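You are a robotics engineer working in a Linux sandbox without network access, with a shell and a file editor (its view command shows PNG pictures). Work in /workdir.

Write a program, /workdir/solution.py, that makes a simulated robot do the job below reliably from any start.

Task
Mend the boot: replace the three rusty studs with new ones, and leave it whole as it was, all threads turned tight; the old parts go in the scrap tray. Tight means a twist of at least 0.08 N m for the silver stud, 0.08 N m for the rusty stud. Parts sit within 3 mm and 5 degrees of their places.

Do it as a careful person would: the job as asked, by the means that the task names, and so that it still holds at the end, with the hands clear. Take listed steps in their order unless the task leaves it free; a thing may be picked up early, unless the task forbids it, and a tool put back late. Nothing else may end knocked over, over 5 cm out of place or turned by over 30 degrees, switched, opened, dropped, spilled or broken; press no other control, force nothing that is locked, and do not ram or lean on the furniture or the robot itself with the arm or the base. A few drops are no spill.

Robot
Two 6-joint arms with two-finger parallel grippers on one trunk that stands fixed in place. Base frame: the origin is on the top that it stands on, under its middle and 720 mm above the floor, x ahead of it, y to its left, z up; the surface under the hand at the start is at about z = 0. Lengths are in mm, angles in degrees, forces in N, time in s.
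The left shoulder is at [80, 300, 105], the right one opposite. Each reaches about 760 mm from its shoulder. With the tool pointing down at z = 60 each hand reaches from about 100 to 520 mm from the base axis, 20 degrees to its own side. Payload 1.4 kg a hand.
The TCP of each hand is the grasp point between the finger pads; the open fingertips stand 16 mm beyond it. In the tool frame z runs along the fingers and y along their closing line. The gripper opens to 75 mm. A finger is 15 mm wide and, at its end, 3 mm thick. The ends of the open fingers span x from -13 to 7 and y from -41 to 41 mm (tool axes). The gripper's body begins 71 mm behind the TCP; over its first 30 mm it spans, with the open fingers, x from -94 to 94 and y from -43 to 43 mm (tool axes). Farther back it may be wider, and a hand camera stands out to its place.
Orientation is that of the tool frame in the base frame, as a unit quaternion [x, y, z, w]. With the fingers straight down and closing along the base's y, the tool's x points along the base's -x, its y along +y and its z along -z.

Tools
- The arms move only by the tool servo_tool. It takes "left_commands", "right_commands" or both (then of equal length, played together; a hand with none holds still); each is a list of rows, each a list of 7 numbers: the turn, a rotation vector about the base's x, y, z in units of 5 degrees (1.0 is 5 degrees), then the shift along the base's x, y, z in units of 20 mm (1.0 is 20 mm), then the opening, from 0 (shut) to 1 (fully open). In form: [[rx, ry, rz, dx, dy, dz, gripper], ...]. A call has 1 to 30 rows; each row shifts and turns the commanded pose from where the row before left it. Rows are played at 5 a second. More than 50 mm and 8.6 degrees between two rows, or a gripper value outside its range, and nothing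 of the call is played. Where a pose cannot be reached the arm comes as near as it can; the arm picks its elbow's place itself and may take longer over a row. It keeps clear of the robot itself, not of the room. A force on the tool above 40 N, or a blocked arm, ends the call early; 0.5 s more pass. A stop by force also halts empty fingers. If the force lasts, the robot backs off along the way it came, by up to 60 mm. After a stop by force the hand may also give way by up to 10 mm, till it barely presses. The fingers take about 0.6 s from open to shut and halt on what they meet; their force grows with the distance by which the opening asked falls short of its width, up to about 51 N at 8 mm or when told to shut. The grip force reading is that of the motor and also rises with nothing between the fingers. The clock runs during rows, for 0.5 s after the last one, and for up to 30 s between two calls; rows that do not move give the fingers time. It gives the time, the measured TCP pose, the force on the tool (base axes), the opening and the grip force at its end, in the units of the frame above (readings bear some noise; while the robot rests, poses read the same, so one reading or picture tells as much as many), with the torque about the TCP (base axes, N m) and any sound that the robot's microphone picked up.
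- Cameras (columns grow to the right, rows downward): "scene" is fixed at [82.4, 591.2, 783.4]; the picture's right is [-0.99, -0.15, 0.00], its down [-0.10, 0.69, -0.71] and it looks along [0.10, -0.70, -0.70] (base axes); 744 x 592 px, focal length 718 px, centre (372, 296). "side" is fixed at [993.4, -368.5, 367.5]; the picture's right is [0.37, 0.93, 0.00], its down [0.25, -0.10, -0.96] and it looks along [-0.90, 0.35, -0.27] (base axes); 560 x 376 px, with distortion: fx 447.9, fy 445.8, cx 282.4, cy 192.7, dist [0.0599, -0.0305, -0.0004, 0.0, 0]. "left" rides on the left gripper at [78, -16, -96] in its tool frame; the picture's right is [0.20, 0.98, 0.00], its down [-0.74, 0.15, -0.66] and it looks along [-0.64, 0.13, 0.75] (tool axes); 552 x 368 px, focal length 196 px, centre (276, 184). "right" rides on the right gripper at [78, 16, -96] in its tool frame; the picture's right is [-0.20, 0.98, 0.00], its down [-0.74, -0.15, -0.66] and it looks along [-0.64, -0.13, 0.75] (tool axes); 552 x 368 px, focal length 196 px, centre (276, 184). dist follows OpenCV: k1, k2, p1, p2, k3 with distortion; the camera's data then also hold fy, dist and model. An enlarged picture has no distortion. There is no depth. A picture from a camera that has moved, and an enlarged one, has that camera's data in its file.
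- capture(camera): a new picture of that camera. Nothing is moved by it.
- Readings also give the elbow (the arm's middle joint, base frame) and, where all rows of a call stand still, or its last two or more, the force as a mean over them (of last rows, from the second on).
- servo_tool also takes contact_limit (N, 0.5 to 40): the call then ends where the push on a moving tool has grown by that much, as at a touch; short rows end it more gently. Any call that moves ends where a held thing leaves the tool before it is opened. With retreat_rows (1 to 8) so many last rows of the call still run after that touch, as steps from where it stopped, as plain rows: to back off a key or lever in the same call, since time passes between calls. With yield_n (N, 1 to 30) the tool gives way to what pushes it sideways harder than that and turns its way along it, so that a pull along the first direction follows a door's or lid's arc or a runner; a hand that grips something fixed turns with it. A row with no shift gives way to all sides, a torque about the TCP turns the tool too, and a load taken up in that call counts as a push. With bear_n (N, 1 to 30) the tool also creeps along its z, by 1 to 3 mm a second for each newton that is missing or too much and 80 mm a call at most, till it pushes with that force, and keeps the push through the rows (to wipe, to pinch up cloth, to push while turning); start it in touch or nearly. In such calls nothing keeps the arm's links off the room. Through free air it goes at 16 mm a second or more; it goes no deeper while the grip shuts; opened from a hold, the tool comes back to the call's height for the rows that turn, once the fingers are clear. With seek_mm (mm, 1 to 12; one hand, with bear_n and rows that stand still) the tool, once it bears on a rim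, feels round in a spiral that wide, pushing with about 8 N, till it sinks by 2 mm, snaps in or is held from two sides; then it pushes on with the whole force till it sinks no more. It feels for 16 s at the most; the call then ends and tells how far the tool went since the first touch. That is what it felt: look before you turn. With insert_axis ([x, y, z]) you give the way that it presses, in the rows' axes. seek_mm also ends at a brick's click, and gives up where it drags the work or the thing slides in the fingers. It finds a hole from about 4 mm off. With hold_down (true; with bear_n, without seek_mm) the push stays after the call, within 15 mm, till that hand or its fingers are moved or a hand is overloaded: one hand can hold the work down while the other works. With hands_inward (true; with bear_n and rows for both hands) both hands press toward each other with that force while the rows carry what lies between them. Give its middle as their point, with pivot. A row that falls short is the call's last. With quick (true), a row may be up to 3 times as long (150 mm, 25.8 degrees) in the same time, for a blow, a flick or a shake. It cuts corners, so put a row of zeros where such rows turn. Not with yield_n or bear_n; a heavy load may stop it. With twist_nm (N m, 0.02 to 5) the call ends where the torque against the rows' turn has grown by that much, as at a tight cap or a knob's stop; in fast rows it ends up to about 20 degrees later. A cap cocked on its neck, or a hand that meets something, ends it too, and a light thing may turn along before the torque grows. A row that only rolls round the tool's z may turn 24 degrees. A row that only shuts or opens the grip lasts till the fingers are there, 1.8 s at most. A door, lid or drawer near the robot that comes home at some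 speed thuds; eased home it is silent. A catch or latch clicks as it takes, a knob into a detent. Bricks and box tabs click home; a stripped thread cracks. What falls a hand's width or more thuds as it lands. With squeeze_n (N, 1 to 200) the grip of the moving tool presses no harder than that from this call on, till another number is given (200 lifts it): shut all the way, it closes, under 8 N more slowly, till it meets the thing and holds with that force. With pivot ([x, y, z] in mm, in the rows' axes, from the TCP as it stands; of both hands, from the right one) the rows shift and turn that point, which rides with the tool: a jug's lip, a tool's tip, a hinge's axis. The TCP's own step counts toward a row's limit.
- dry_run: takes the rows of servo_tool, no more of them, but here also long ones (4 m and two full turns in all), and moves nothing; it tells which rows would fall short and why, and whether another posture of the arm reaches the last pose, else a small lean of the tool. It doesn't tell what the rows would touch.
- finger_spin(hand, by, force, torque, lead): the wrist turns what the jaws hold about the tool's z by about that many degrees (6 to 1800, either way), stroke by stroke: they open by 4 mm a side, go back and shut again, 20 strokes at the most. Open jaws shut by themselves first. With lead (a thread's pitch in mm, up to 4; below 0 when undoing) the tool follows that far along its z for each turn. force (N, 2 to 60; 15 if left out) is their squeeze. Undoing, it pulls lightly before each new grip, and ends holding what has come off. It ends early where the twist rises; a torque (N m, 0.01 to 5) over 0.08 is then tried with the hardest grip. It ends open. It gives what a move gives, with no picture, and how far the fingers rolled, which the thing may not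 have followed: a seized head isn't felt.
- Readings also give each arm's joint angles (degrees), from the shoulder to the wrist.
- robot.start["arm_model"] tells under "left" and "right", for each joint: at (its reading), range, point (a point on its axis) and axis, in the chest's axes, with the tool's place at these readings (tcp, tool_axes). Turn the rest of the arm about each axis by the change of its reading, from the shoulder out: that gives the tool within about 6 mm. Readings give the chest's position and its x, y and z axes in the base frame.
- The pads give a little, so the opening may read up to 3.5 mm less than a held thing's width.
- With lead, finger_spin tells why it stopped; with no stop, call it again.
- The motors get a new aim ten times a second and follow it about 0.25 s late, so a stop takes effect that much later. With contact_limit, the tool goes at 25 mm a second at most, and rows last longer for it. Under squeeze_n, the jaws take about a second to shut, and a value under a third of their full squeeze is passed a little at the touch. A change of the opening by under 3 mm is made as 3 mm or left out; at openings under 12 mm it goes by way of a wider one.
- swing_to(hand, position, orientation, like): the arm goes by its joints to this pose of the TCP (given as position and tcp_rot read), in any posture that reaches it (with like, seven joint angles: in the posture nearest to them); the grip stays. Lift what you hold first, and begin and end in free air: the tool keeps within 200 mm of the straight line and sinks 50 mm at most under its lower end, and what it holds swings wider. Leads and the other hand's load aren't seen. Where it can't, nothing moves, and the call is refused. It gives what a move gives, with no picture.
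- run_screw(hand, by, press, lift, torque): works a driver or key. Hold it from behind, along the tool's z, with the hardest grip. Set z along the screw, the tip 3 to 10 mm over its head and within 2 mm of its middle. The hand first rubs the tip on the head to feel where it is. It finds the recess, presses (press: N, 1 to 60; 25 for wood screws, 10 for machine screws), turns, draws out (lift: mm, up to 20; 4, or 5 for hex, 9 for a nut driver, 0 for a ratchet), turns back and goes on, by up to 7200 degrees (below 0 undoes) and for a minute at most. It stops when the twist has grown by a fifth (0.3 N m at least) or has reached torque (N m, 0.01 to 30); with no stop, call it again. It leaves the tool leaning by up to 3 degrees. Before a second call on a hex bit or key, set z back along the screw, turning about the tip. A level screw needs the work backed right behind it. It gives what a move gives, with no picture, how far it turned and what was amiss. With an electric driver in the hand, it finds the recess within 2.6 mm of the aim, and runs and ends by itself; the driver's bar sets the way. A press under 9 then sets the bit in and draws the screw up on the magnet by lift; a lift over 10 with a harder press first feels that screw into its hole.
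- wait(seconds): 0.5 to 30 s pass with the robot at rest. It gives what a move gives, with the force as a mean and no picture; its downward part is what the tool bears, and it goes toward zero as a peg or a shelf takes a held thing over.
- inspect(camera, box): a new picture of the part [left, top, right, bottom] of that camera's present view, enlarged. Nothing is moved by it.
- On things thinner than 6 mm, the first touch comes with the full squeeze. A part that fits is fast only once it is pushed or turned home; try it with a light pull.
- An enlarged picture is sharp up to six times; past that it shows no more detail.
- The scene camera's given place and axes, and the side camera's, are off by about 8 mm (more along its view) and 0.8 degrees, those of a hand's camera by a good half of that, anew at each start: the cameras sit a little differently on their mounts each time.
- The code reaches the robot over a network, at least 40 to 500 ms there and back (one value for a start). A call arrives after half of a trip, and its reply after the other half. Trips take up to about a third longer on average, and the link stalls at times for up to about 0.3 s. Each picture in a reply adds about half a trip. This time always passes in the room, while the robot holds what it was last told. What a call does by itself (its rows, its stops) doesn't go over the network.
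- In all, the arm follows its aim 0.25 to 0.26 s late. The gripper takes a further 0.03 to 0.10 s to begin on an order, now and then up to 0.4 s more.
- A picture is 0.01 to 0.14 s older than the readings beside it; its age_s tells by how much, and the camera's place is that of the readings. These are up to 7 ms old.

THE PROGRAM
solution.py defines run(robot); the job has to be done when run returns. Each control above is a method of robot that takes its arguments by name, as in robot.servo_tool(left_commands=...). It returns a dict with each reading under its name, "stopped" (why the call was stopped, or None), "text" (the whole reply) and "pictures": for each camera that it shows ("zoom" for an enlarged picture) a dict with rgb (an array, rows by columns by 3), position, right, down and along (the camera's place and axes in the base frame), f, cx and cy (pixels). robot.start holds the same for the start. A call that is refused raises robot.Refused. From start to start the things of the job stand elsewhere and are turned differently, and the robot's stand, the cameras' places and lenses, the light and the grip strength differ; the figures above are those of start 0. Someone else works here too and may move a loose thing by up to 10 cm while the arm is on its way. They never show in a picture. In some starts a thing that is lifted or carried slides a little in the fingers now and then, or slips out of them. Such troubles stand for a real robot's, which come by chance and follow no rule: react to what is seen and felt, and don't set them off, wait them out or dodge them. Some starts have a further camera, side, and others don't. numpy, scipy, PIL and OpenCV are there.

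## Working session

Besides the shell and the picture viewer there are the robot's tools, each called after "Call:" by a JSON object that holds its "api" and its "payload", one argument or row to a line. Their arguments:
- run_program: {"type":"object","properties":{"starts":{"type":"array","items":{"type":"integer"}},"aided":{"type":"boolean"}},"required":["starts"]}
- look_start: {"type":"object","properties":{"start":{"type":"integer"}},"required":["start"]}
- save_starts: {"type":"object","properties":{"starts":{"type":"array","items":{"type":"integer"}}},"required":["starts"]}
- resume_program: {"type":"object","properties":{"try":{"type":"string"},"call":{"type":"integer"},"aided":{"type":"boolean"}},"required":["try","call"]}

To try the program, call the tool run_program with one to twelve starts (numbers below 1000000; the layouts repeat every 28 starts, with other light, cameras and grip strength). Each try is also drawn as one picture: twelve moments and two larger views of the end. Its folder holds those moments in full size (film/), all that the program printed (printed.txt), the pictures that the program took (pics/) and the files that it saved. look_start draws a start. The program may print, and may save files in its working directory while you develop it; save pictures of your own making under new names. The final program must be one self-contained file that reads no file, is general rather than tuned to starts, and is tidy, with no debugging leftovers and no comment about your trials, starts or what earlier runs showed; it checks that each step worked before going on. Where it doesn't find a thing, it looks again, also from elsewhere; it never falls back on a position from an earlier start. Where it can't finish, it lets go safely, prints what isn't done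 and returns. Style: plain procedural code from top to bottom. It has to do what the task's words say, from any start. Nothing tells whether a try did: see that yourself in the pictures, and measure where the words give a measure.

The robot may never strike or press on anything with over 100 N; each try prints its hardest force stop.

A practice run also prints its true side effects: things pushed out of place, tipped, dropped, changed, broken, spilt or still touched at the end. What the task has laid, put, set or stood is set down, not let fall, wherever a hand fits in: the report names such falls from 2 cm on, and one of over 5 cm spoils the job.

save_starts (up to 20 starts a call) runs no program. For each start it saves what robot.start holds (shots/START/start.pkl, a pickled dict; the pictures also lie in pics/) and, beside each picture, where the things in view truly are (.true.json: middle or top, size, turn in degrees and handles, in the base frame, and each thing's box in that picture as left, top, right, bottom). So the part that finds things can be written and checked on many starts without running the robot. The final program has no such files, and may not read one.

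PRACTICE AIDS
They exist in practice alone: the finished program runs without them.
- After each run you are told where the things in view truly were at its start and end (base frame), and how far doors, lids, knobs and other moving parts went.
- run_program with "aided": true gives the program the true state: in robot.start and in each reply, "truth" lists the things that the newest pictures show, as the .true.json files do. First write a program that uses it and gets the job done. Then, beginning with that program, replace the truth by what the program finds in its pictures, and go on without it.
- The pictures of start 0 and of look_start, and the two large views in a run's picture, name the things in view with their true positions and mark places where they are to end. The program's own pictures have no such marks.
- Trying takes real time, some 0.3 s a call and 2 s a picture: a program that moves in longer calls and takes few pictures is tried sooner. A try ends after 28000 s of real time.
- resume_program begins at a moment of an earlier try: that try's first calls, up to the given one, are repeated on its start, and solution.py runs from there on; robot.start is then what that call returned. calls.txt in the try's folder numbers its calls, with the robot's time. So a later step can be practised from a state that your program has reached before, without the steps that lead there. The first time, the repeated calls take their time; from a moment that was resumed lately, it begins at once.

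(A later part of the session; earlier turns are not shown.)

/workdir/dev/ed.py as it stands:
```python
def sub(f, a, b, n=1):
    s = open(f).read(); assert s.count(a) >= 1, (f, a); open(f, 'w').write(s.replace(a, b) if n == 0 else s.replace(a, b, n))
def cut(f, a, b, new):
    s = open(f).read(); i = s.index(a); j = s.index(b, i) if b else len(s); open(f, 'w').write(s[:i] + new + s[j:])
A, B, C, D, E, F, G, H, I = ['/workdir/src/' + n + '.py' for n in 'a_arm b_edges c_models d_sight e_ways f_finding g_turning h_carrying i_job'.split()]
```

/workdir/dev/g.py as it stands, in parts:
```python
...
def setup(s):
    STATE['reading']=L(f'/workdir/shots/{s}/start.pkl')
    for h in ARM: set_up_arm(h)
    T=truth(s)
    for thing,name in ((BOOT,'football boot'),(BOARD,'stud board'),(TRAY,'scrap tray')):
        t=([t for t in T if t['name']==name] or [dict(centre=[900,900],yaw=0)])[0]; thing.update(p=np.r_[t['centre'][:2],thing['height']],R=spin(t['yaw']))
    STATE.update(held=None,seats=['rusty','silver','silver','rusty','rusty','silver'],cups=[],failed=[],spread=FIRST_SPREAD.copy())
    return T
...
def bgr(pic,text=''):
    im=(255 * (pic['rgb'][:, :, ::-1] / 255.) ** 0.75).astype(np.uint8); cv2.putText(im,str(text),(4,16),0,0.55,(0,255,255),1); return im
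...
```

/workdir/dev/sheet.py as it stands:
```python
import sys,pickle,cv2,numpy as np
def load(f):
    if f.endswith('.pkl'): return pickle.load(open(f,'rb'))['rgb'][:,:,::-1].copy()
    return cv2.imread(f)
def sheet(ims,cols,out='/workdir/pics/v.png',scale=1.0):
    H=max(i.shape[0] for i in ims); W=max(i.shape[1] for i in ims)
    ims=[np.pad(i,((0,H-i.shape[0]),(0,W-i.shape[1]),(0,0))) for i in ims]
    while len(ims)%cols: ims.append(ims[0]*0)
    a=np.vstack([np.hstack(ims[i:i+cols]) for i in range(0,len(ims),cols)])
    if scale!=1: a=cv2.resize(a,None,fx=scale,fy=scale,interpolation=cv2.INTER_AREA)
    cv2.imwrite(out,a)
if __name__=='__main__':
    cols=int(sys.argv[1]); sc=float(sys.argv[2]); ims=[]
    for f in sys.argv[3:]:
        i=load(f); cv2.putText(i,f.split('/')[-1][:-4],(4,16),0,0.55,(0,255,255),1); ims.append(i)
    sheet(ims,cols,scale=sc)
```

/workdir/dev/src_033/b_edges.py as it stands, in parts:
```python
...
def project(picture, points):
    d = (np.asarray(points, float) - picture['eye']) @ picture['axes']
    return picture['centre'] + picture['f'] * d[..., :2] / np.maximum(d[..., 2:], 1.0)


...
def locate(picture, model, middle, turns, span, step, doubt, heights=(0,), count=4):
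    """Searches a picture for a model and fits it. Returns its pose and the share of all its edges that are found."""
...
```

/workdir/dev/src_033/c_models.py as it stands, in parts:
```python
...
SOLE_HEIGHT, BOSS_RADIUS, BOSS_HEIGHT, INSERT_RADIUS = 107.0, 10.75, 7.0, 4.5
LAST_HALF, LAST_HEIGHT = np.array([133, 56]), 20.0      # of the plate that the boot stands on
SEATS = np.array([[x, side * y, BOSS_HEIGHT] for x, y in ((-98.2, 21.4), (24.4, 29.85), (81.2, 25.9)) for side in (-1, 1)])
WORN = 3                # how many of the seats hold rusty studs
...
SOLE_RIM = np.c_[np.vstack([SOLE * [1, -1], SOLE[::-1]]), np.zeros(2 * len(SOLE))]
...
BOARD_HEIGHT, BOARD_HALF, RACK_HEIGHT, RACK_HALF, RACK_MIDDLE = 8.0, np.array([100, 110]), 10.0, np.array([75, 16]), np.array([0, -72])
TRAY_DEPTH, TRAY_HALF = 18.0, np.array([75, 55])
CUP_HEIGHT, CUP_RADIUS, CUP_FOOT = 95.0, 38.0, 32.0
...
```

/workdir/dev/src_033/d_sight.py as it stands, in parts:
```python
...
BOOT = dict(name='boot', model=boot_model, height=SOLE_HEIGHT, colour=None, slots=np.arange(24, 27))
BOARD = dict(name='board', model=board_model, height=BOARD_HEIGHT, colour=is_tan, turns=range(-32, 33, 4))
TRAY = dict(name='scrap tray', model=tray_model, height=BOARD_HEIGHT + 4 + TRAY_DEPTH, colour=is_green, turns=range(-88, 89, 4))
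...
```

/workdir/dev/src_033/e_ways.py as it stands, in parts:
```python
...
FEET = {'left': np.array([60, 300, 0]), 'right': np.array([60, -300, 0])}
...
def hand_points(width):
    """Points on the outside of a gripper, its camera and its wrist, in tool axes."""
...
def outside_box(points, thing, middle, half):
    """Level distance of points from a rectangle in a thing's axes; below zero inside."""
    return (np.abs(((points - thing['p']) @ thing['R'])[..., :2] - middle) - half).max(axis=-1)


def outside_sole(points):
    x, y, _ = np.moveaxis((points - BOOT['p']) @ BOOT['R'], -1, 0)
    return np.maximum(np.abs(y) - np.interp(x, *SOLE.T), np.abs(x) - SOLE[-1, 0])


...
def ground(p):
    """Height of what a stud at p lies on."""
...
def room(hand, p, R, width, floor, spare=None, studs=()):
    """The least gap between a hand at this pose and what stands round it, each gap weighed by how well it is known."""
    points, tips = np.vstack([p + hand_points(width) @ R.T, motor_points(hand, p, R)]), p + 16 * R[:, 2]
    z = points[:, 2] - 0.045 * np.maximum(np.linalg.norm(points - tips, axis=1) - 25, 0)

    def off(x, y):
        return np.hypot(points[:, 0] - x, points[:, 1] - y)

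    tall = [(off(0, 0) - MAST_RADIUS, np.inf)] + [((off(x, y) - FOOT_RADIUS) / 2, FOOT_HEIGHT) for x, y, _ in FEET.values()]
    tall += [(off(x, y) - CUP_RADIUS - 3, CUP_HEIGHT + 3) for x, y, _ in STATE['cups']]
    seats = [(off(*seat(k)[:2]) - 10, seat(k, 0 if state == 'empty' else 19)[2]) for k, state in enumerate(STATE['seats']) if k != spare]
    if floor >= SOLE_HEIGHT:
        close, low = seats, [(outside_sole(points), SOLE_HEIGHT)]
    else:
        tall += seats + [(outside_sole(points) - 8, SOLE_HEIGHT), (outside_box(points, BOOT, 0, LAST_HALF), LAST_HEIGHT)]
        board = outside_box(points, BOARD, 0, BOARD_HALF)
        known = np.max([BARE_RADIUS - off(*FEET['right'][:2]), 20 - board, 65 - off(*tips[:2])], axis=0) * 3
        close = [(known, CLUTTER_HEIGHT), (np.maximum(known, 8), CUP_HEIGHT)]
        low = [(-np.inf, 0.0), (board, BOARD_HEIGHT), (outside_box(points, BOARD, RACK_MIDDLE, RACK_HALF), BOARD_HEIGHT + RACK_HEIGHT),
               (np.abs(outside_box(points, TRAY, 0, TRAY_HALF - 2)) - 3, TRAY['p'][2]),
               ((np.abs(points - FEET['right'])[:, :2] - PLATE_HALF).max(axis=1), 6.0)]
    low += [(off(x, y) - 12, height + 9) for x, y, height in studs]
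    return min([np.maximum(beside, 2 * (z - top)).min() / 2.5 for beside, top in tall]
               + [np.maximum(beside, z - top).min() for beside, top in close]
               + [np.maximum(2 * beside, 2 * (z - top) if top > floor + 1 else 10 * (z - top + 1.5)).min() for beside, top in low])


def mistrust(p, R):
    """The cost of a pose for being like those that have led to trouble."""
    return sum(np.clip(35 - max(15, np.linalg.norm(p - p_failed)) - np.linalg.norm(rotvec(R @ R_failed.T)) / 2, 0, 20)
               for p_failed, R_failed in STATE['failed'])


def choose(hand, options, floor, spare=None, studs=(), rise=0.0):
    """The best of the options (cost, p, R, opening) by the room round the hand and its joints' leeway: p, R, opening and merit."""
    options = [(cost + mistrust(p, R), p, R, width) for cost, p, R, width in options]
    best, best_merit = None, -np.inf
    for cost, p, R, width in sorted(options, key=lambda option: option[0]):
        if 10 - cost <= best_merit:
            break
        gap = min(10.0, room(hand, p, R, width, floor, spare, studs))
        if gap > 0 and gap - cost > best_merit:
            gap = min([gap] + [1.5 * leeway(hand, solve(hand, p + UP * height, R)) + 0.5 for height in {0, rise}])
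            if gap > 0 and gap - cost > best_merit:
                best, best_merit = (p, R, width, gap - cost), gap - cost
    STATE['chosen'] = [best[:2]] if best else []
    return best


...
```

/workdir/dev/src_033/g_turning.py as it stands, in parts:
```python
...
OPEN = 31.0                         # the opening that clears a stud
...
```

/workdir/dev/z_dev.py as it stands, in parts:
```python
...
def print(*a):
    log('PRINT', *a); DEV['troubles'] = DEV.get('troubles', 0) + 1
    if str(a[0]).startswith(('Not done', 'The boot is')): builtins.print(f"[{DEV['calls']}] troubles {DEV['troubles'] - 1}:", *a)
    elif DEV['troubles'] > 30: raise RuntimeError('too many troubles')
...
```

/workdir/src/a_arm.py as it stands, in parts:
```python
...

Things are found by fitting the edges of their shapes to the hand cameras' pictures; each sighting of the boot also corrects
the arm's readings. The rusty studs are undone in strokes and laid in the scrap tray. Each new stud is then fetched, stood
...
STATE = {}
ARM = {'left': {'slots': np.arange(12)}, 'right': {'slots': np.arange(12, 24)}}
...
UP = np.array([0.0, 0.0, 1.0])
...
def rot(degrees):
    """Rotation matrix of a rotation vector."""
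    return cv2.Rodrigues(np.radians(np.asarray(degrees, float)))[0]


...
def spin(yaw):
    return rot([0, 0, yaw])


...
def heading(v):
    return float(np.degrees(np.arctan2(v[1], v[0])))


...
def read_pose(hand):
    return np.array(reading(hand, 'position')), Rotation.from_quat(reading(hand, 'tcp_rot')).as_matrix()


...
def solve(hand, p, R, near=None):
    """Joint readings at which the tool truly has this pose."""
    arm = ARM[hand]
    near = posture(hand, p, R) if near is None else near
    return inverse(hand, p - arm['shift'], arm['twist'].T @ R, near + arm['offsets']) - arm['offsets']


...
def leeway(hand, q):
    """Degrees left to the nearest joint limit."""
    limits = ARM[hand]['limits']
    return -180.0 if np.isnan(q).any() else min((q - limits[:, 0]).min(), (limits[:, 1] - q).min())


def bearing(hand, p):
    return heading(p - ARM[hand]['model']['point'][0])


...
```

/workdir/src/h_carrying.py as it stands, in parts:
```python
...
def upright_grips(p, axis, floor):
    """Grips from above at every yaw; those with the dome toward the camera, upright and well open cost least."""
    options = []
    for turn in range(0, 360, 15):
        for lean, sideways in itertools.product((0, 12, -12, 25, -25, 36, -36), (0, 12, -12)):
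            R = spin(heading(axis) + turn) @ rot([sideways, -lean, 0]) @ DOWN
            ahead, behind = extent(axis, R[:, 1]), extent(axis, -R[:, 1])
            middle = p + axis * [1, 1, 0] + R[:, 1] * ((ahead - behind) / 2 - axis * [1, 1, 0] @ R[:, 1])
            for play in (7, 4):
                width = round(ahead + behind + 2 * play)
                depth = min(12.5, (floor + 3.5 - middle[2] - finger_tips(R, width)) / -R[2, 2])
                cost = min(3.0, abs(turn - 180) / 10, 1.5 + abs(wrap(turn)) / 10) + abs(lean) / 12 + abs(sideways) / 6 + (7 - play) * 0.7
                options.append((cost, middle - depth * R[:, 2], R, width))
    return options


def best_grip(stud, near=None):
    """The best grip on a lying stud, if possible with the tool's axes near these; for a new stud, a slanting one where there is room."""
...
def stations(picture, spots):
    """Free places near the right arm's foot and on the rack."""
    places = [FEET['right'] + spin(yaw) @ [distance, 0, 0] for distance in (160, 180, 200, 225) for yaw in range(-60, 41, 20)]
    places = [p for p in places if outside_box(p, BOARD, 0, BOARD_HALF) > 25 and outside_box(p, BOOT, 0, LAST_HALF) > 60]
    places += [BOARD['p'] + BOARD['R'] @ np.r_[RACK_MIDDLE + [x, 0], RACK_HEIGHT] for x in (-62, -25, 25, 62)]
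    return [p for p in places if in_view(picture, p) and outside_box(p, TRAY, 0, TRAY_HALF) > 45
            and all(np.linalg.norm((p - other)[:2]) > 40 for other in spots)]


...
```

View /workdir/pics/v.png

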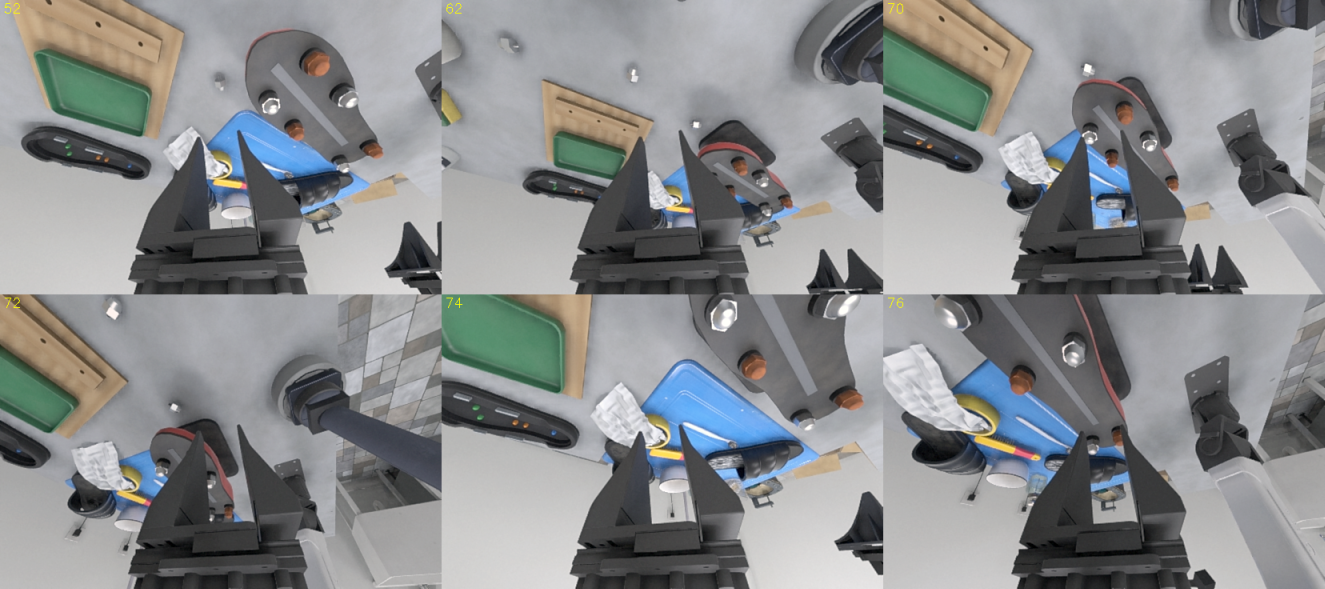

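```bash
cd /workdir/dev; cat > t86.py <<'E'
from g import *
ims=[]
for s in (12,6,16,19):
    T=setup(s); S=STATE['reading']
    for cam in ('scene','side'):
        if cam not in S['pictures']: continue
        P=S['pictures'][cam]; pic=dict(rgb=P['rgb'],eye=np.array(P['position']),axes=np.array([P['right'],P['down'],P['along']]).T,f=P['f'],centre=np.array([P['cx'],P['cy']]))
        c=project(pic,BOOT['p']-UP*50); r=75 if cam=='side' else 120
        x0,y0=int(max(0,c[0]-r*1.3)),int(max(0,c[1]-r*.9)); im=bgr(pic)[y0:y0+int(1.8*r),x0:x0+int(2.6*r)]
        im=cv2.resize(im,(520,360),interpolation=cv2.INTER_CUBIC); cv2.putText(im,f'{s} {cam}',(4,16),0,.55,(0,255,255),1); ims.append(im)
sheet(ims[:6],3,scale=0.9)
E
python t86.py
```

```text
(no output)
```

View /workdir/pics/v.png

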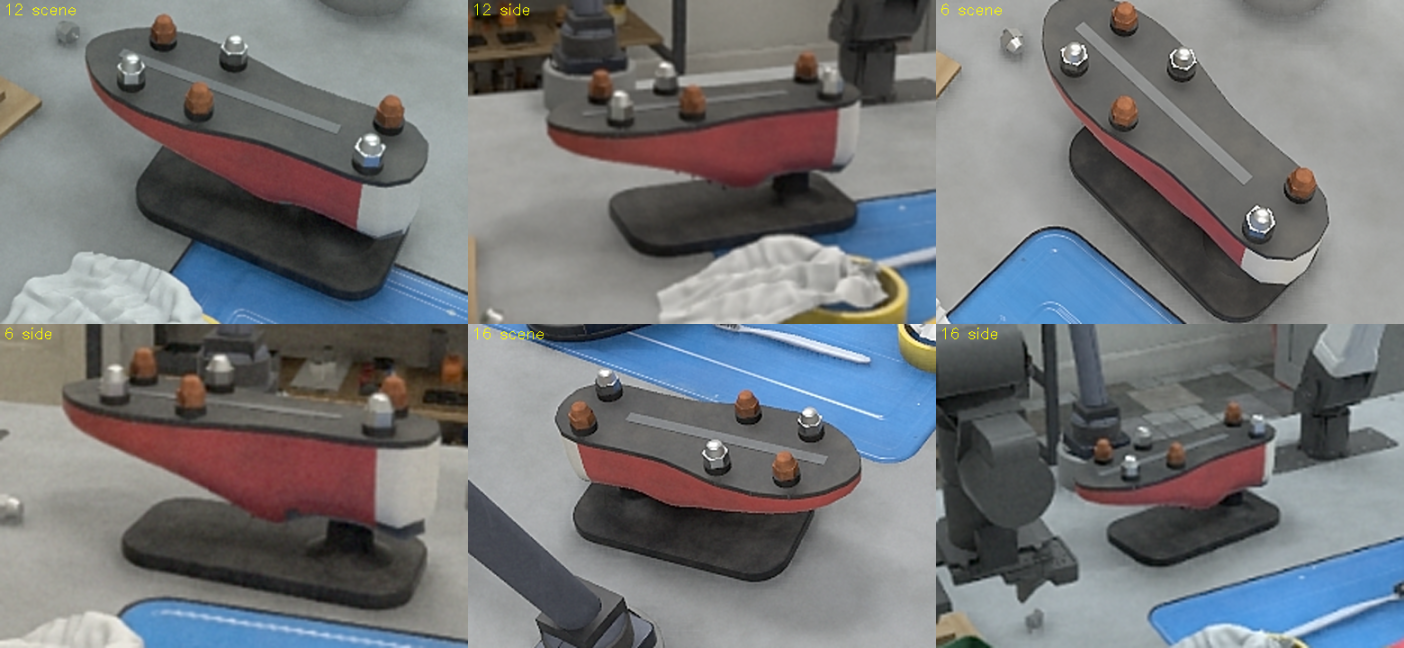

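```bash
cd /workdir/dev; cat > t87.py <<'E'
from g import *
ims=[]
for s,cam in ((6,'side'),(12,'side'),(16,'scene'),(12,'scene')):
    T=setup(s); S=STATE['reading']; P=S['pictures'][cam]
    pic=dict(rgb=P['rgb'],eye=np.array(P['position']),axes=np.array([P['right'],P['down'],P['along']]).T,f=P['f'],centre=np.array([P['cx'],P['cy']]),hidden=np.zeros(P['rgb'].shape[:2],np.uint8))
    p,R,q=locate(pic,boot_model,BOOT['p'],[BOOT['R']],30,1.5,(20,20,20,1,1,2),(-14,0,14),6); print(s,cam,q,p-BOOT['p'])
    k=5; im=(255*(pic['rgb'][:,:,::-1]/255.)**0.6).astype(np.uint8); im=cv2.resize(im,None,fx=k,fy=k,interpolation=cv2.INTER_CUBIC)
    def ln(pts,col):
        u=project(pic,p+(np.array(pts,float)-[0,0,107])@R.T)*k; cv2.polylines(im,[u.astype(np.int32)],False,col,1)
    ln(np.r_[SOLE_RIM,SOLE_RIM[:1]]+[0,0,107],(0,255,0))
    for z,col in ((0,(0,255,255)),(12,(255,255,0))): ln([[-130,-55,z],[80,-55,z],[80,55,z],[-130,55,z],[-130,-55,z]],col)
    if cam=='side':
        for z in (40,60,80): ln([[-20,0,z],[140,0,z]],(255,0,255))
        for x in (0,40,80,120): ln([[x,0,30],[x,0,90]],(255,0,255))
    c=project(pic,p-UP*50)*k; r=(75 if cam=='side' else 120)*k
    x0,y0=int(max(0,c[0]-r*1.3)),int(max(0,c[1]-r*.8)); ims.append(cv2.resize(im[y0:y0+int(1.6*r),x0:x0+int(2.6*r)],(680,420),interpolation=cv2.INTER_AREA))
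sheet(ims,2,scale=1)
E
python t87.py
```

```text
6 side 0.7090336092868312 [ 7.93  2.67 12.46]
12 side 0.6936468667613481 [ 5.02 -0.24  6.7 ]
16 scene 0.8524345433300041 [10.54 -4.08  2.13]
12 scene 0.7875238229397209 [-10.59   0.59   7.91]
```

View /workdir/pics/v.png

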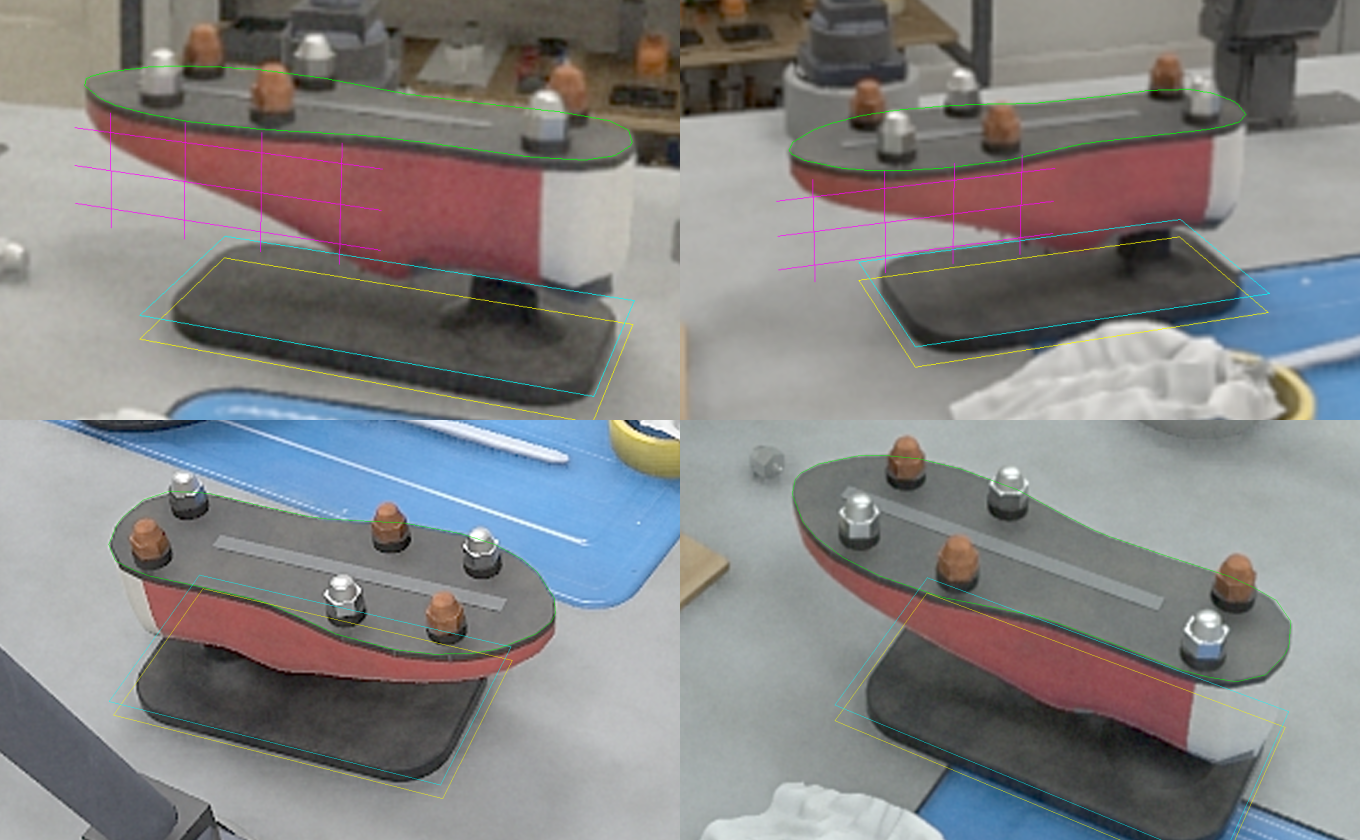

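```bash
cd /workdir/dev
cat > t88.py <<'E'
from g import *
def samples(s,N,rng):
    T=setup(s)
    if s in (25,26): BOARD.update(p=np.array([345,-478 if s==25 else -430,8.]),R=spin(-90)); TRAY.update(p=BOARD['p']+[40,0,22],R=spin(-90))
    STATE['cups']=[np.r_[t['centre'][:2],95.] for t in T if 'cup' in t['name']]
    loose=[t for t in T if t['name']=='silver stud' and t['centre'][2]<60]
    STATE['seats']=['empty','silver','silver','empty','empty','silver']
    n=0
    while n<N and loose:
        t=loose[rng.integers(len(loose))]; p=np.array(t['centre'],float)+spin(rng.uniform(0,360))[:,0]*rng.uniform(50,100); p[2]=9
        if outside_box(p,BOOT,[-23,0],[99,53])<20 or any(np.linalg.norm((p-c)[:2])<CUP_RADIUS+18 for c in STATE['cups']): continue
        if outside_box(p,TRAY,0,TRAY_HALF)<18 or abs(outside_box(p,BOARD,0,BOARD_HALF))<12 or outside_box(p,BOARD,RACK_MIDDLE,RACK_HALF)<14: continue
        if np.linalg.norm((p-FEET['right'])[:2])<80: continue
        R=spin(rng.uniform(0,360))@rot([0,90,0]); p[2]=ground(p)+8.5; n+=1
        nb=[np.array(u['centre'],float) for u in loose if u is not t]
        if any(np.linalg.norm((p-o)[:2])<25 for o in nb): continue
        yield dict(p=p,R=R,rusty=False,drift=np.zeros(3),neighbours=nb)
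def where(p):
    return f"p{np.round(p).astype(int).tolist()} r{np.linalg.norm((p-FEET['right'])[:2]):.0f} b{bearing('right',p):.0f} boot{np.round(((p-BOOT['p'])@BOOT['R'])[:2]).astype(int).tolist()} sole{outside_sole(p):.0f} cup{min([np.linalg.norm((p-c)[:2])-CUP_RADIUS for c in STATE['cups']]+[999]):.0f}"
if __name__=='__main__':
  rng=np.random.default_rng(int(sys.argv[1])); t0=time.time(); tot=0; bad=[]; near=0
  for s in range(int(sys.argv[1]),28,int(sys.argv[2])):
    for st in samples(s,int(sys.argv[3]),rng):
        tot+=1
        if outside_sole(st['p'])>60: continue
        near+=1
        if not best_grip(st): print(s,where(st['p']),flush=True); bad.append((s,st))
  print('total',tot,'near',near,'bad',len(bad),round(time.time()-t0)); pickle.dump(bad,open(f'bad{sys.argv[1]}.pkl','wb'))
E
export OMP_NUM_THREADS=1 OPENBLAS_NUM_THREADS=1; (timeout 550 python t88.py 0 2 60 > o1.txt 2>&1 &  timeout 550 python t88.py 1 2 60 > o2.txt 2>&1; wait); cat o1.txt o2.txt | cut -c1-90
```

```text
0 p[185, -123, 8] r217 b55 boot[137, 22] sole19 cup999
2 p[219, -86, 8] r266 b53 boot[132, 38] sole35 cup357
2 p[225, -65, 8] r287 b55 boot[110, 42] sole10 cup376
6 p[198, -48, 8] r287 b61 boot[104, -18] sole-17 cup398
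6 p[173, -53, 8] r272 b66 boot[111, -43] sole12 cup401
6 p[154, -51, 8] r266 b69 boot[111, -62] sole31 cup409
6 p[240, -73, 8] r290 b52 boot[125, 26] sole9 cup365
6 p[156, -53, 8] r265 b69 boot[112, -59] sole30 cup407
6 p[169, -45, 8] r277 b67 boot[104, -47] sole13 cup410
6 p[250, -80, 8] r291 b49 boot[131, 36] sole32 cup357
10 p[250, -68, 8] r300 b51 boot[114, 16] sole-12 cup999
10 p[239, -88, 8] r278 b50 boot[129, -1] sole-3 cup999
10 p[184, -89, 8] r244 b60 boot[110, -53] sole22 cup999
10 p[224, -93, 8] r265 b52 boot[127, -16] sole2 cup999
10 p[255, -97, 8] r282 b46 boot[142, 11] sole10 cup999
10 p[256, -87, 8] r290 b47 boot[134, 16] sole13 cup999
10 p[229, -58, 8] r295 b55 boot[97, 1] sole-35 cup999
10 p[226, -99, 8] r260 b50 boot[134, -17] sole14 cup999
10 p[213, -101, 8] r251 b52 boot[131, -30] sole26 cup999
24 p[165, -153, 8] r181 b55 boot[121, 15] sole-6 cup999
24 p[195, -157, 8] r197 b47 boot[122, 46] sole27 cup999
24 p[189, -170, 8] r183 b45 boot[136, 41] sole38 cup999
total 811 near 69 bad 22 40
3 p[228, -45, 8] r305 b57 boot[104, 25] sole-10 cup395
3 p[247, -50, 8] r312 b53 boot[110, 44] sole13 cup387
3 p[219, -51, 8] r295 b57 boot[110, 15] sole-16 cup390
3 p[154, -72, 8] r246 b68 boot[126, -51] sole35 cup389
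3 p[263, -62, 8] r313 b50 boot[123, 58] sole40 cup373
3 p[239, -58, 8] r301 b54 boot[117, 34] sole10 cup381
3 p[178, -56, 8] r271 b64 boot[111, -26] sole-5 cup397
3 p[177, -75, 8] r253 b62 boot[131, -28] sole22 cup378
3 p[160, -80, 8] r242 b66 boot[134, -46] sole43 cup380
3 p[190, -44, 8] r287 b63 boot[101, -13] sole-23 cup404
3 p[241, -58, 8] r303 b53 boot[118, 37] sole13 cup380
5 p[244, -66, 8] r298 b52 boot[142, 60] sole57 cup372
5 p[219, -73, 8] r278 b55 boot[142, 35] sole32 cup370
5 p[205, -76, 8] r267 b57 boot[142, 20] sole17 cup370
5 p[223, -80, 8] r274 b53 boot[150, 37] sole34 cup362
9 p[280, -46, 8] r336 b49 boot[101, 42] sole5 cup387
9 p[189, -86, 8] r250 b59 boot[126, -54] sole39 cup364
9 p[290, -53, 8] r337 b47 boot[109, 50] sole18 cup379
9 p[197, -62, 8] r275 b60 boot[103, -43] sole7 cup386
9 p[210, -56, 8] r286 b58 boot[100, -29] sole-8 cup388
9 p[187, -58, 8] r273 b62 boot[98, -52] sole15 cup392
9 p[214, -59, 8] r286 b57 boot[103, -26] sole-10 cup384
9 p[283, -48, 8] r336 b48 boot[103, 44] sole9 cup385
15 p[259, -79, 8] r297 b48 boot[138, 50] sole47 cup999
15 p[243, -83, 8] r284 b50 boot[138, 34] sole31 cup999
15 p[179, -100, 8] r233 b59 boot[139, -33] sole30 cup999
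15 p[251, -80, 8] r291 b49 boot[137, 42] sole39 cup999
15 p[212, -56, 8] r288 b58 boot[104, 10] sole-24 cup999
15 p[164, -100, 8] r226 b62 boot[136, -47] sole44 cup999
15 p[185, -69, 8] r263 b62 boot[111, -20] sole-11 cup999
15 p[208, -90, 8] r257 b55 boot[136, -2] sole5 cup999
21 p[207, -85, 8] r261 b56 boot[143, 33] sole30 cup361
23 p[216, -96, 8] r256 b53 boot[124, -10] sole-7 cup347
total 816 near 98 bad 33 55
```

```bash
cd /workdir; grep -n "LAST_H" src/*.py | cut -c1-190; cp -r src dev/src_035; cd dev; cat > p10.py <<'E'
from ed import *
sub(C, "LAST_HALF, LAST_HEIGHT = np.array([133, 56]), 20.0      # of the plate that the boot stands on\n",
    "STAND_MIDDLE, STAND_HALF, STAND_HEIGHT = np.array([-23, 0]), np.array([102, 56]), 15.0      # of the plate that the boot stands on\n"
    "UNDERSIDE = np.array([[0, 38], [120, 80]])              # height of the boot's underside over the table, along x\n")
sub(E, """        tall += seats + [(outside_sole(points) - 8, SOLE_HEIGHT), (outside_box(points, BOOT, 0, LAST_HALF), LAST_HEIGHT)]
""", """        under = np.interp((points - BOOT['p']) @ BOOT['R'][:, 0], *UNDERSIDE.T, left=0) - points[:, 2] - 8
        tall += [(np.maximum(beside, under), top) for beside, top in seats + [(outside_sole(points) - 8, SOLE_HEIGHT)]]
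        tall += [(outside_box(points, BOOT, STAND_MIDDLE, STAND_HALF), STAND_HEIGHT)]
""")
sub(E, '''def mistrust(p, R):''', '''def under_toe(p, R):
    """Tells whether a hand at this pose would catch the boot if it went straight up."""
    points = p + hand_points(OPEN) @ R.T
    return p[2] < UNDERSIDE[-1, 1] and (outside_sole(points[points[:, 2] < SOLE_HEIGHT]) < 4).any()


def way_out(p, R):
    """The shift that takes a hand clear of a lying stud: straight up, or back along its fingers from under the toe."""
    return -90 * R[:, 2] if under_toe(p, R) else 40 * UP


def mistrust(p, R):''')
sub(E, """            gap = min([gap] + [1.5 * leeway(hand, solve(hand, p + UP * height, R)) + 0.5 for height in {0, rise}])
""", """            ends = [p, p + way_out(p, R) if under_toe(p, R) else p + UP * rise]
            gap = min([gap] + [1.5 * leeway(hand, solve(hand, end, R)) + 0.5 for end in ends]) * (not under_toe(ends[1], R))
""")
sub(H, "outside_box(p, BOOT, 0, LAST_HALF) > 60", "outside_sole(p) > 75")
sub(H, "(0, 12, -12, 25, -25, 36, -36)", "(0, 12, -12, 25, -25, 36, -36, -44)")
E
python p10.py; cat > t89.py <<'E'
from t88 import *
import t88
bad=L(f'bad{sys.argv[1]}_0.pkl'); rng=np.random.default_rng(0); n=0
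for s,st in bad:
    next(samples(s,5,rng)); g=best_grip(st)
    if not g: print(s,where(st['p']),'NONE'); n+=1; continue
    p,R,w,m=g; o=f"lean{np.degrees(np.arccos(-R[2,2])):.0f} up{R[2,0]:.1f} to{heading(R[:,2]):.0f} w{w} room{room('right',p,R,w,0):.1f} out{room('right',p+way_out(p,R),R,w,0):.1f} {'U' if under_toe(p,R) else ''} lee{leeway('right',solve('right',p+way_out(p,R),R)):.0f}"
    if len(sys.argv)>2: print(s,where(st['p']).split(' cup')[0].split('] ',1)[1],o)
print(len(bad),'none',n)
E
cp bad0.pkl bad0_0.pkl; cp bad1.pkl bad1_0.pkl; export OMP_NUM_THREADS=1 OPENBLAS_NUM_THREADS=1; (timeout 550 python t89.py 0 v > o1.txt 2>&1 &  timeout 550 python t89.py 1 > o2.txt 2>&1; wait); cat o1.txt o2.txt | cut -c1-120
```

```text
src/c_models.py:16:LAST_HALF, LAST_HEIGHT = np.array([133, 56]), 20.0      # of the plate that the boot stands on
src/e_ways.py:75:        tall += seats + [(outside_sole(points) - 8, SOLE_HEIGHT), (outside_box(points, BOOT, 0, LAST_HALF), LAST_HEIGHT)]
src/h_carrying.py:139:    places = [p for p in places if outside_box(p, BOARD, 0, BOARD_HALF) > 25 and outside_box(p, BOOT, 0, LAST_HALF) > 60]
0 r217 b55 boot[137, 22] sole19 lean25 up0.4 to109 w39 room6.6 out12.7 U lee18
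2 r266 b53 boot[132, 38] sole35 lean12 up0.0 to40 w39 room0.4 out2.9  lee23
2 p[225, -65, 8] r287 b55 boot[110, 42] sole10 cup376 NONE
6 p[198, -48, 8] r287 b61 boot[104, -18] sole-17 cup398 NONE
6 p[173, -53, 8] r272 b66 boot[111, -43] sole12 cup401 NONE
6 r266 b69 boot[111, -62] sole31 lean12 up0.0 to88 w38 room0.6 out2.5  lee16
6 r290 b52 boot[125, 26] sole9 lean28 up0.4 to79 w36 room3.4 out10.3 U lee18
6 r265 b69 boot[112, -59] sole30 lean12 up0.0 to79 w31 room0.0 out1.1  lee27
6 p[169, -45, 8] r277 b67 boot[104, -47] sole13 cup410 NONE
6 r291 b49 boot[131, 36] sole32 lean25 up0.4 to104 w33 room6.3 out1.7  lee13
10 p[250, -68, 8] r300 b51 boot[114, 16] sole-12 cup999 NONE
10 p[239, -88, 8] r278 b50 boot[129, -1] sole-3 cup999 NONE
10 r244 b60 boot[110, -53] sole22 lean28 up0.4 to88 w35 room2.8 out11.8 U lee28
10 p[224, -93, 8] r265 b52 boot[127, -16] sole2 cup999 NONE
10 r282 b46 boot[142, 11] sole10 lean12 up0.2 to102 w39 room1.3 out4.4 U lee12
10 p[256, -87, 8] r290 b47 boot[134, 16] sole13 cup999 NONE
10 p[229, -58, 8] r295 b55 boot[97, 1] sole-35 cup999 NONE
10 r260 b50 boot[134, -17] sole14 lean12 up0.2 to113 w39 room0.9 out2.3 U lee18
10 r251 b52 boot[131, -30] sole26 lean37 up0.6 to11 w31.0 room3.3 out-5.7 U lee27
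24 r181 b55 boot[121, 15] sole-6 lean36 up0.6 to97 w35 room3.8 out3.8 U lee11
24 r197 b47 boot[122, 46] sole27 lean25 up0.4 to105 w31 room5.4 out3.2  lee29
24 r183 b45 boot[136, 41] sole38 lean25 up0.4 to97 w33 room6.6 out2.5  lee26
22 none 9
3 p[228, -45, 8] r305 b57 boot[104, 25] sole-10 cup395 NONE
3 p[247, -50, 8] r312 b53 boot[110, 44] sole13 cup387 NONE
3 p[219, -51, 8] r295 b57 boot[110, 15] sole-16 cup390 NONE
3 p[263, -62, 8] r313 b50 boot[123, 58] sole40 cup373 NONE
3 p[239, -58, 8] r301 b54 boot[117, 34] sole10 cup381 NONE
3 p[178, -56, 8] r271 b64 boot[111, -26] sole-5 cup397 NONE
3 p[190, -44, 8] r287 b63 boot[101, -13] sole-23 cup404 NONE
3 p[241, -58, 8] r303 b53 boot[118, 37] sole13 cup380 NONE
5 p[219, -73, 8] r278 b55 boot[142, 35] sole32 cup370 NONE
5 p[205, -76, 8] r267 b57 boot[142, 20] sole17 cup370 NONE
9 p[280, -46, 8] r336 b49 boot[101, 42] sole5 cup387 NONE
9 p[290, -53, 8] r337 b47 boot[109, 50] sole18 cup379 NONE
9 p[197, -62, 8] r275 b60 boot[103, -43] sole7 cup386 NONE
9 p[210, -56, 8] r286 b58 boot[100, -29] sole-8 cup388 NONE
9 p[187, -58, 8] r273 b62 boot[98, -52] sole15 cup392 NONE
9 p[214, -59, 8] r286 b57 boot[103, -26] sole-10 cup384 NONE
9 p[283, -48, 8] r336 b48 boot[103, 44] sole9 cup385 NONE
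15 p[251, -80, 8] r291 b49 boot[137, 42] sole39 cup999 NONE
15 p[212, -56, 8] r288 b58 boot[104, 10] sole-24 cup999 NONE
15 p[185, -69, 8] r263 b62 boot[111, -20] sole-11 cup999 NONE
33 none 20
```

```bash
cd /workdir/dev; cat > t90.py <<'E'
from t88 import *
bad=L('bad0_0.pkl')+L('bad1_0.pkl'); rng=np.random.default_rng(0)
next(samples(3,5,rng)); print(ARM['right']['limits'].T)
for s,st in [bad[i] for i in (2,3,4,10,11,13,16,22,26,34)]:
    next(samples(s,5,rng)); o=[]
    for c,p,R,w in upright_grips(st['p'],st['R'][:,2],0.0):
        g=room('right',p,R,w,0)
        if g>0:
            q,q2=solve('right',p,R),solve('right',p+way_out(p,R),R); o.append((min(leeway('right',q),leeway('right',q2)),g,np.degrees(np.arccos(-R[2,2])),R[2,0],heading(R[:,2]),q,q2,under_toe(p+way_out(p,R),R)))
    o.sort(key=lambda x:-x[0]); print(s,where(st['p']),len(o))
    for x in o[:2]: print('   lee%.0f room%.1f lean%.0f up%.1f to%.0f'%x[:5],np.round(x[5]),np.round(x[6]),x[7])
E
OMP_NUM_THREADS=1 python t90.py
```

```text
[[-146.8  -86.8    3.2  -86.8    3.2 -116.8]
 [ 171.8  116.8  173.8   86.8  176.8  116.8]]
2 p[225, -65, 8] r287 b55 boot[110, 42] sole10 cup376 0
6 p[198, -48, 8] r287 b61 boot[104, -18] sole-17 cup398 6
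   lee-49 room1.8 lean36 up0.6 to52 [  69.  -25.  167.    3.  100. -166.] [  78.  -54.  157.   43.  105. -159.] False
   lee-50 room0.5 lean25 up0.4 to52 [  67.  -20.  156.   20.   96. -167.] [  71.  -39.  145.   50.   98. -163.] False
6 p[173, -53, 8] r272 b66 boot[111, -43] sole12 cup401 21
   lee-27 room4.2 lean28 up0.4 to62 [  74.  -26.  160.   18.   96. -144.] [  79.  -46.  149.   51.   98. -140.] False
   lee-33 room5.9 lean28 up0.4 to26 [  85.  -16.  153.   27.  113. -150.] [  98.  -27.  140.   58.  116. -136.] False
10 p[250, -68, 8] r300 b51 boot[114, 16] sole-12 cup999 0
10 p[239, -88, 8] r278 b50 boot[129, -1] sole-3 cup999 14
   lee-7 room4.5 lean25 up0.4 to87 [ 29. -11. 148.  29.  69. 124.] [ 19. -22. 136.  57.  67. 113.] False
   lee-7 room4.5 lean25 up0.4 to87 [ 29. -11. 148.  29.  69. 124.] [ 19. -22. 136.  57.  67. 113.] False
10 p[224, -93, 8] r265 b52 boot[127, -16] sole2 cup999 31
   lee-3 room4.1 lean28 up0.4 to112 [ 26.  -4. 143.  39.  62. 120.] [ 14. -11. 129.  66.  63. 107.] False
   lee-11 room5.4 lean25 up0.4 to86 [ 31. -16. 152.  29.  70. 127.] [ 20. -28. 139.  58.  67. 116.] False
10 p[229, -58, 8] r295 b55 boot[97, 1] sole-35 cup999 0
3 p[228, -45, 8] r305 b57 boot[104, 25] sole-10 cup395 0
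3 p[263, -62, 8] r313 b50 boot[123, 58] sole40 cup373 0
5 p[219, -73, 8] r278 b55 boot[142, 35] sole32 cup370 7
   lee-34 room1.8 lean36 up0.6 to73 [ 38. -23. 165.   7.  71. 151.] [ 38. -32. 159.  22.  71. 151.] False
   lee-36 room1.5 lean25 up0.4 to73 [ 43. -20. 155.  22.  78. 153.] [ 43. -25. 148.  35.  78. 153.] False
```

```bash
cd /workdir; rm -rf src; cp -r dev/src_035 src; sed -n '/^def refind/,/^def spot(/p' src/d_sight.py; grep -n "FIRST_SPREAD\b" src/d_sight.py | head -3; grep -n "^OPEN\|^THREAD\|^ON_HEX\|OPEN," src/g_turning.py | head; sed -n '/^def on_stud/,/^def /p' src/g_turning.py
```

```text
def refind(picture):
    """Fits the boot to a picture, searching ever more widely round its believed pose."""
    p, R = BOOT['p'], BOOT['R']
    edges = visible(picture, boot_model, p, R)
    if len(edges) < 50:
        return p, R, 0.0, None
    fits = [fit([picture], boot_model, p, R, [8, 6, 4, 3, 2, 2], LOOSELY)]
    if fits[-1][2] < 0.6:
        shift, _ = best_shift(picture, edges[::3], grid(np.eye(3), [24, 24, 18], [2, 2, 3]), 2.5)
        fits.append(fit([picture], boot_model, p + shift, R, [12, 10, 8, 6, 4, 3, 2, 2], LOOSELY))
    if fits[-1][2] < 0.6 and picture['eye'][2] > SOLE_HEIGHT + 60:
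        turns = [spin(yaw) @ R for yaw in range(-44, 45, 4)]
        p, R, _ = locate(picture, boot_model, p, turns, 130, 2.5, (20, 20, 10, 2, 2, 10), (-14, 0, 14), 2)
        if len(visible(picture, boot_model, p, R)) > 0.6 * len(edges):
            fits.append(fit([picture], boot_model, p, R, [4, 3, 2, 2], LOOSELY))
    return max(fits, key=lambda result: result[2])


def sight(hand, picture, close_up=None):
    """Corrects the believed poses of a hand and of the boot by a picture, and perhaps an enlarged one. Tells whether the boot is in it."""
    p, R, quality, information = refind(picture)
    if quality < (0.43 if np.linalg.norm(p - BOOT['p']) < 4 else 0.48) or R[2, 2] < 0.99:
        return False
    if close_up:
        p, R, _, information = fit([picture, close_up], boot_model, p, R, [8, 5, 3, 2, 2], LOOSELY)
    for _ in range(2):
        p_old, R_old = tool(hand)
        learn(hand, p, R, information)
        p_new, R_new = put_camera(hand, picture)
        p, R = p_new + R_new @ R_old.T @ (p - p_old), R_new @ R_old.T @ R
        if np.linalg.norm(p_new - p_old) < 2:
            break
    return True


def spot(thing, picture):
117:FIRST_SPREAD = np.diag(np.r_[([1.5] * 6 + [5] * 3 + [1] * 3) * 2, 25, 25, 2] ** 2)
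5:OPEN = 31.0                         # the opening that clears a stud
6:ON_HEX = np.array([0, 0, 13.0])     # where the hexagon's middle is between the fingers
7:THREAD = 5.5                        # turns, and mm, from tight to free
29:            fine = room(hand, p, R, OPEN, SOLE_HEIGHT, k) > 2 and all(leeway(hand, solve(hand, p + UP * z, R)) > 2.4 for z in (0, 10))
def on_stud(k, yaw, lean, height):
    """The tool pose that has a seat's stud between the fingers, so much higher than with their tips just over the boss."""
    R = facing(yaw, lean)
    return seat(k, HEX_HALF + lean / 12 + height) - R @ ON_HEX, R


def on_flats(plan, yaw, bias=0.0):
```

```bash
cd /workdir; sed -n '112,165p' src/d_sight.py
```

```text
# ---------------------------------------------------------------- keeping track of things and of the arms' errors

BOOT = dict(name='boot', model=boot_model, height=SOLE_HEIGHT, colour=None, slots=np.arange(24, 27))
BOARD = dict(name='board', model=board_model, height=BOARD_HEIGHT, colour=is_tan, turns=range(-32, 33, 4))
TRAY = dict(name='scrap tray', model=tray_model, height=BOARD_HEIGHT + 4 + TRAY_DEPTH, colour=is_green, turns=range(-88, 89, 4))
FIRST_SPREAD = np.diag(np.r_[([1.5] * 6 + [5] * 3 + [1] * 3) * 2, 25, 25, 2] ** 2)
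LOOSELY = (15, 15, 15, 3, 3, 5)     # how far a fit may take the boot from its believed pose


def learn(hand, p, R, information):
    """Shares the difference between the boot's believed and seen pose between it and the arm's errors (a Kalman step)."""
    arm, q = ARM[hand], joints(hand)
    moved = np.abs(q - arm['sighted at']).max()
    strayed = max(0.0, np.linalg.norm((p - BOOT['p'])[:2]) - 12)
    own, spread = np.r_[arm['slots'], BOOT['slots']], STATE['spread']
    spread[own, own] += np.r_[[0] * 6, [0.5 + 0.01 * moved] * 3, [0.25 + 0.005 * moved] * 3, [0.5 + strayed] * 2, 0.25 + strayed / 3] ** 2
    lever = np.eye(6)
    lever[:3, 3:] = np.radians(np.cross(np.eye(3), BOOT['p'] - tool(hand, q)[0])).T
    H = np.zeros((6, len(spread)))
    H[:, own] = np.c_[-lever @ np.c_[forward(hand, q)[2], np.eye(6)], np.eye(6)[:, [0, 1, 5]]]
    spread = STATE['spread'] = np.linalg.inv(np.linalg.inv(spread) + H.T @ information @ H)
    step = spread @ H.T @ information @ np.r_[p - BOOT['p'], rotvec(R @ BOOT['R'].T)]
    arm['sighted at'] = q
    for other in ARM.values():
        offsets, shift, twist = np.split(step[other['slots']], [6, 9])
        other.update(offsets=other['offsets'] + offsets, shift=other['shift'] + shift, twist=rot(twist) @ other['twist'])
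    x, y, yaw = step[BOOT['slots']]
    BOOT.update(p=BOOT['p'] + [x, y, 0], R=spin(yaw) @ BOOT['R'])


def refind(picture):
    """Fits the boot to a picture, searching ever more widely round its believed pose."""
    p, R = BOOT['p'], BOOT['R']
    edges = visible(picture, boot_model, p, R)
    if len(edges) < 50:
        return p, R, 0.0, None
    fits = [fit([picture], boot_model, p, R, [8, 6, 4, 3, 2, 2], LOOSELY)]
    if fits[-1][2] < 0.6:
        shift, _ = best_shift(picture, edges[::3], grid(np.eye(3), [24, 24, 18], [2, 2, 3]), 2.5)
        fits.append(fit([picture], boot_model, p + shift, R, [12, 10, 8, 6, 4, 3, 2, 2], LOOSELY))
    if fits[-1][2] < 0.6 and picture['eye'][2] > SOLE_HEIGHT + 60:
        turns = [spin(yaw) @ R for yaw in range(-44, 45, 4)]
        p, R, _ = locate(picture, boot_model, p, turns, 130, 2.5, (20, 20, 10, 2, 2, 10), (-14, 0, 14), 2)
        if len(visible(picture, boot_model, p, R)) > 0.6 * len(edges):
            fits.append(fit([picture], boot_model, p, R, [4, 3, 2, 2], LOOSELY))
    return max(fits, key=lambda result: result[2])


def sight(hand, picture, close_up=None):
    """Corrects the believed poses of a hand and of the boot by a picture, and perhaps an enlarged one. Tells whether the boot is in it."""
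    p, R, quality, information = refind(picture)
    if quality < (0.43 if np.linalg.norm(p - BOOT['p']) < 4 else 0.48) or R[2, 2] < 0.99:
        return False
    if close_up:
```

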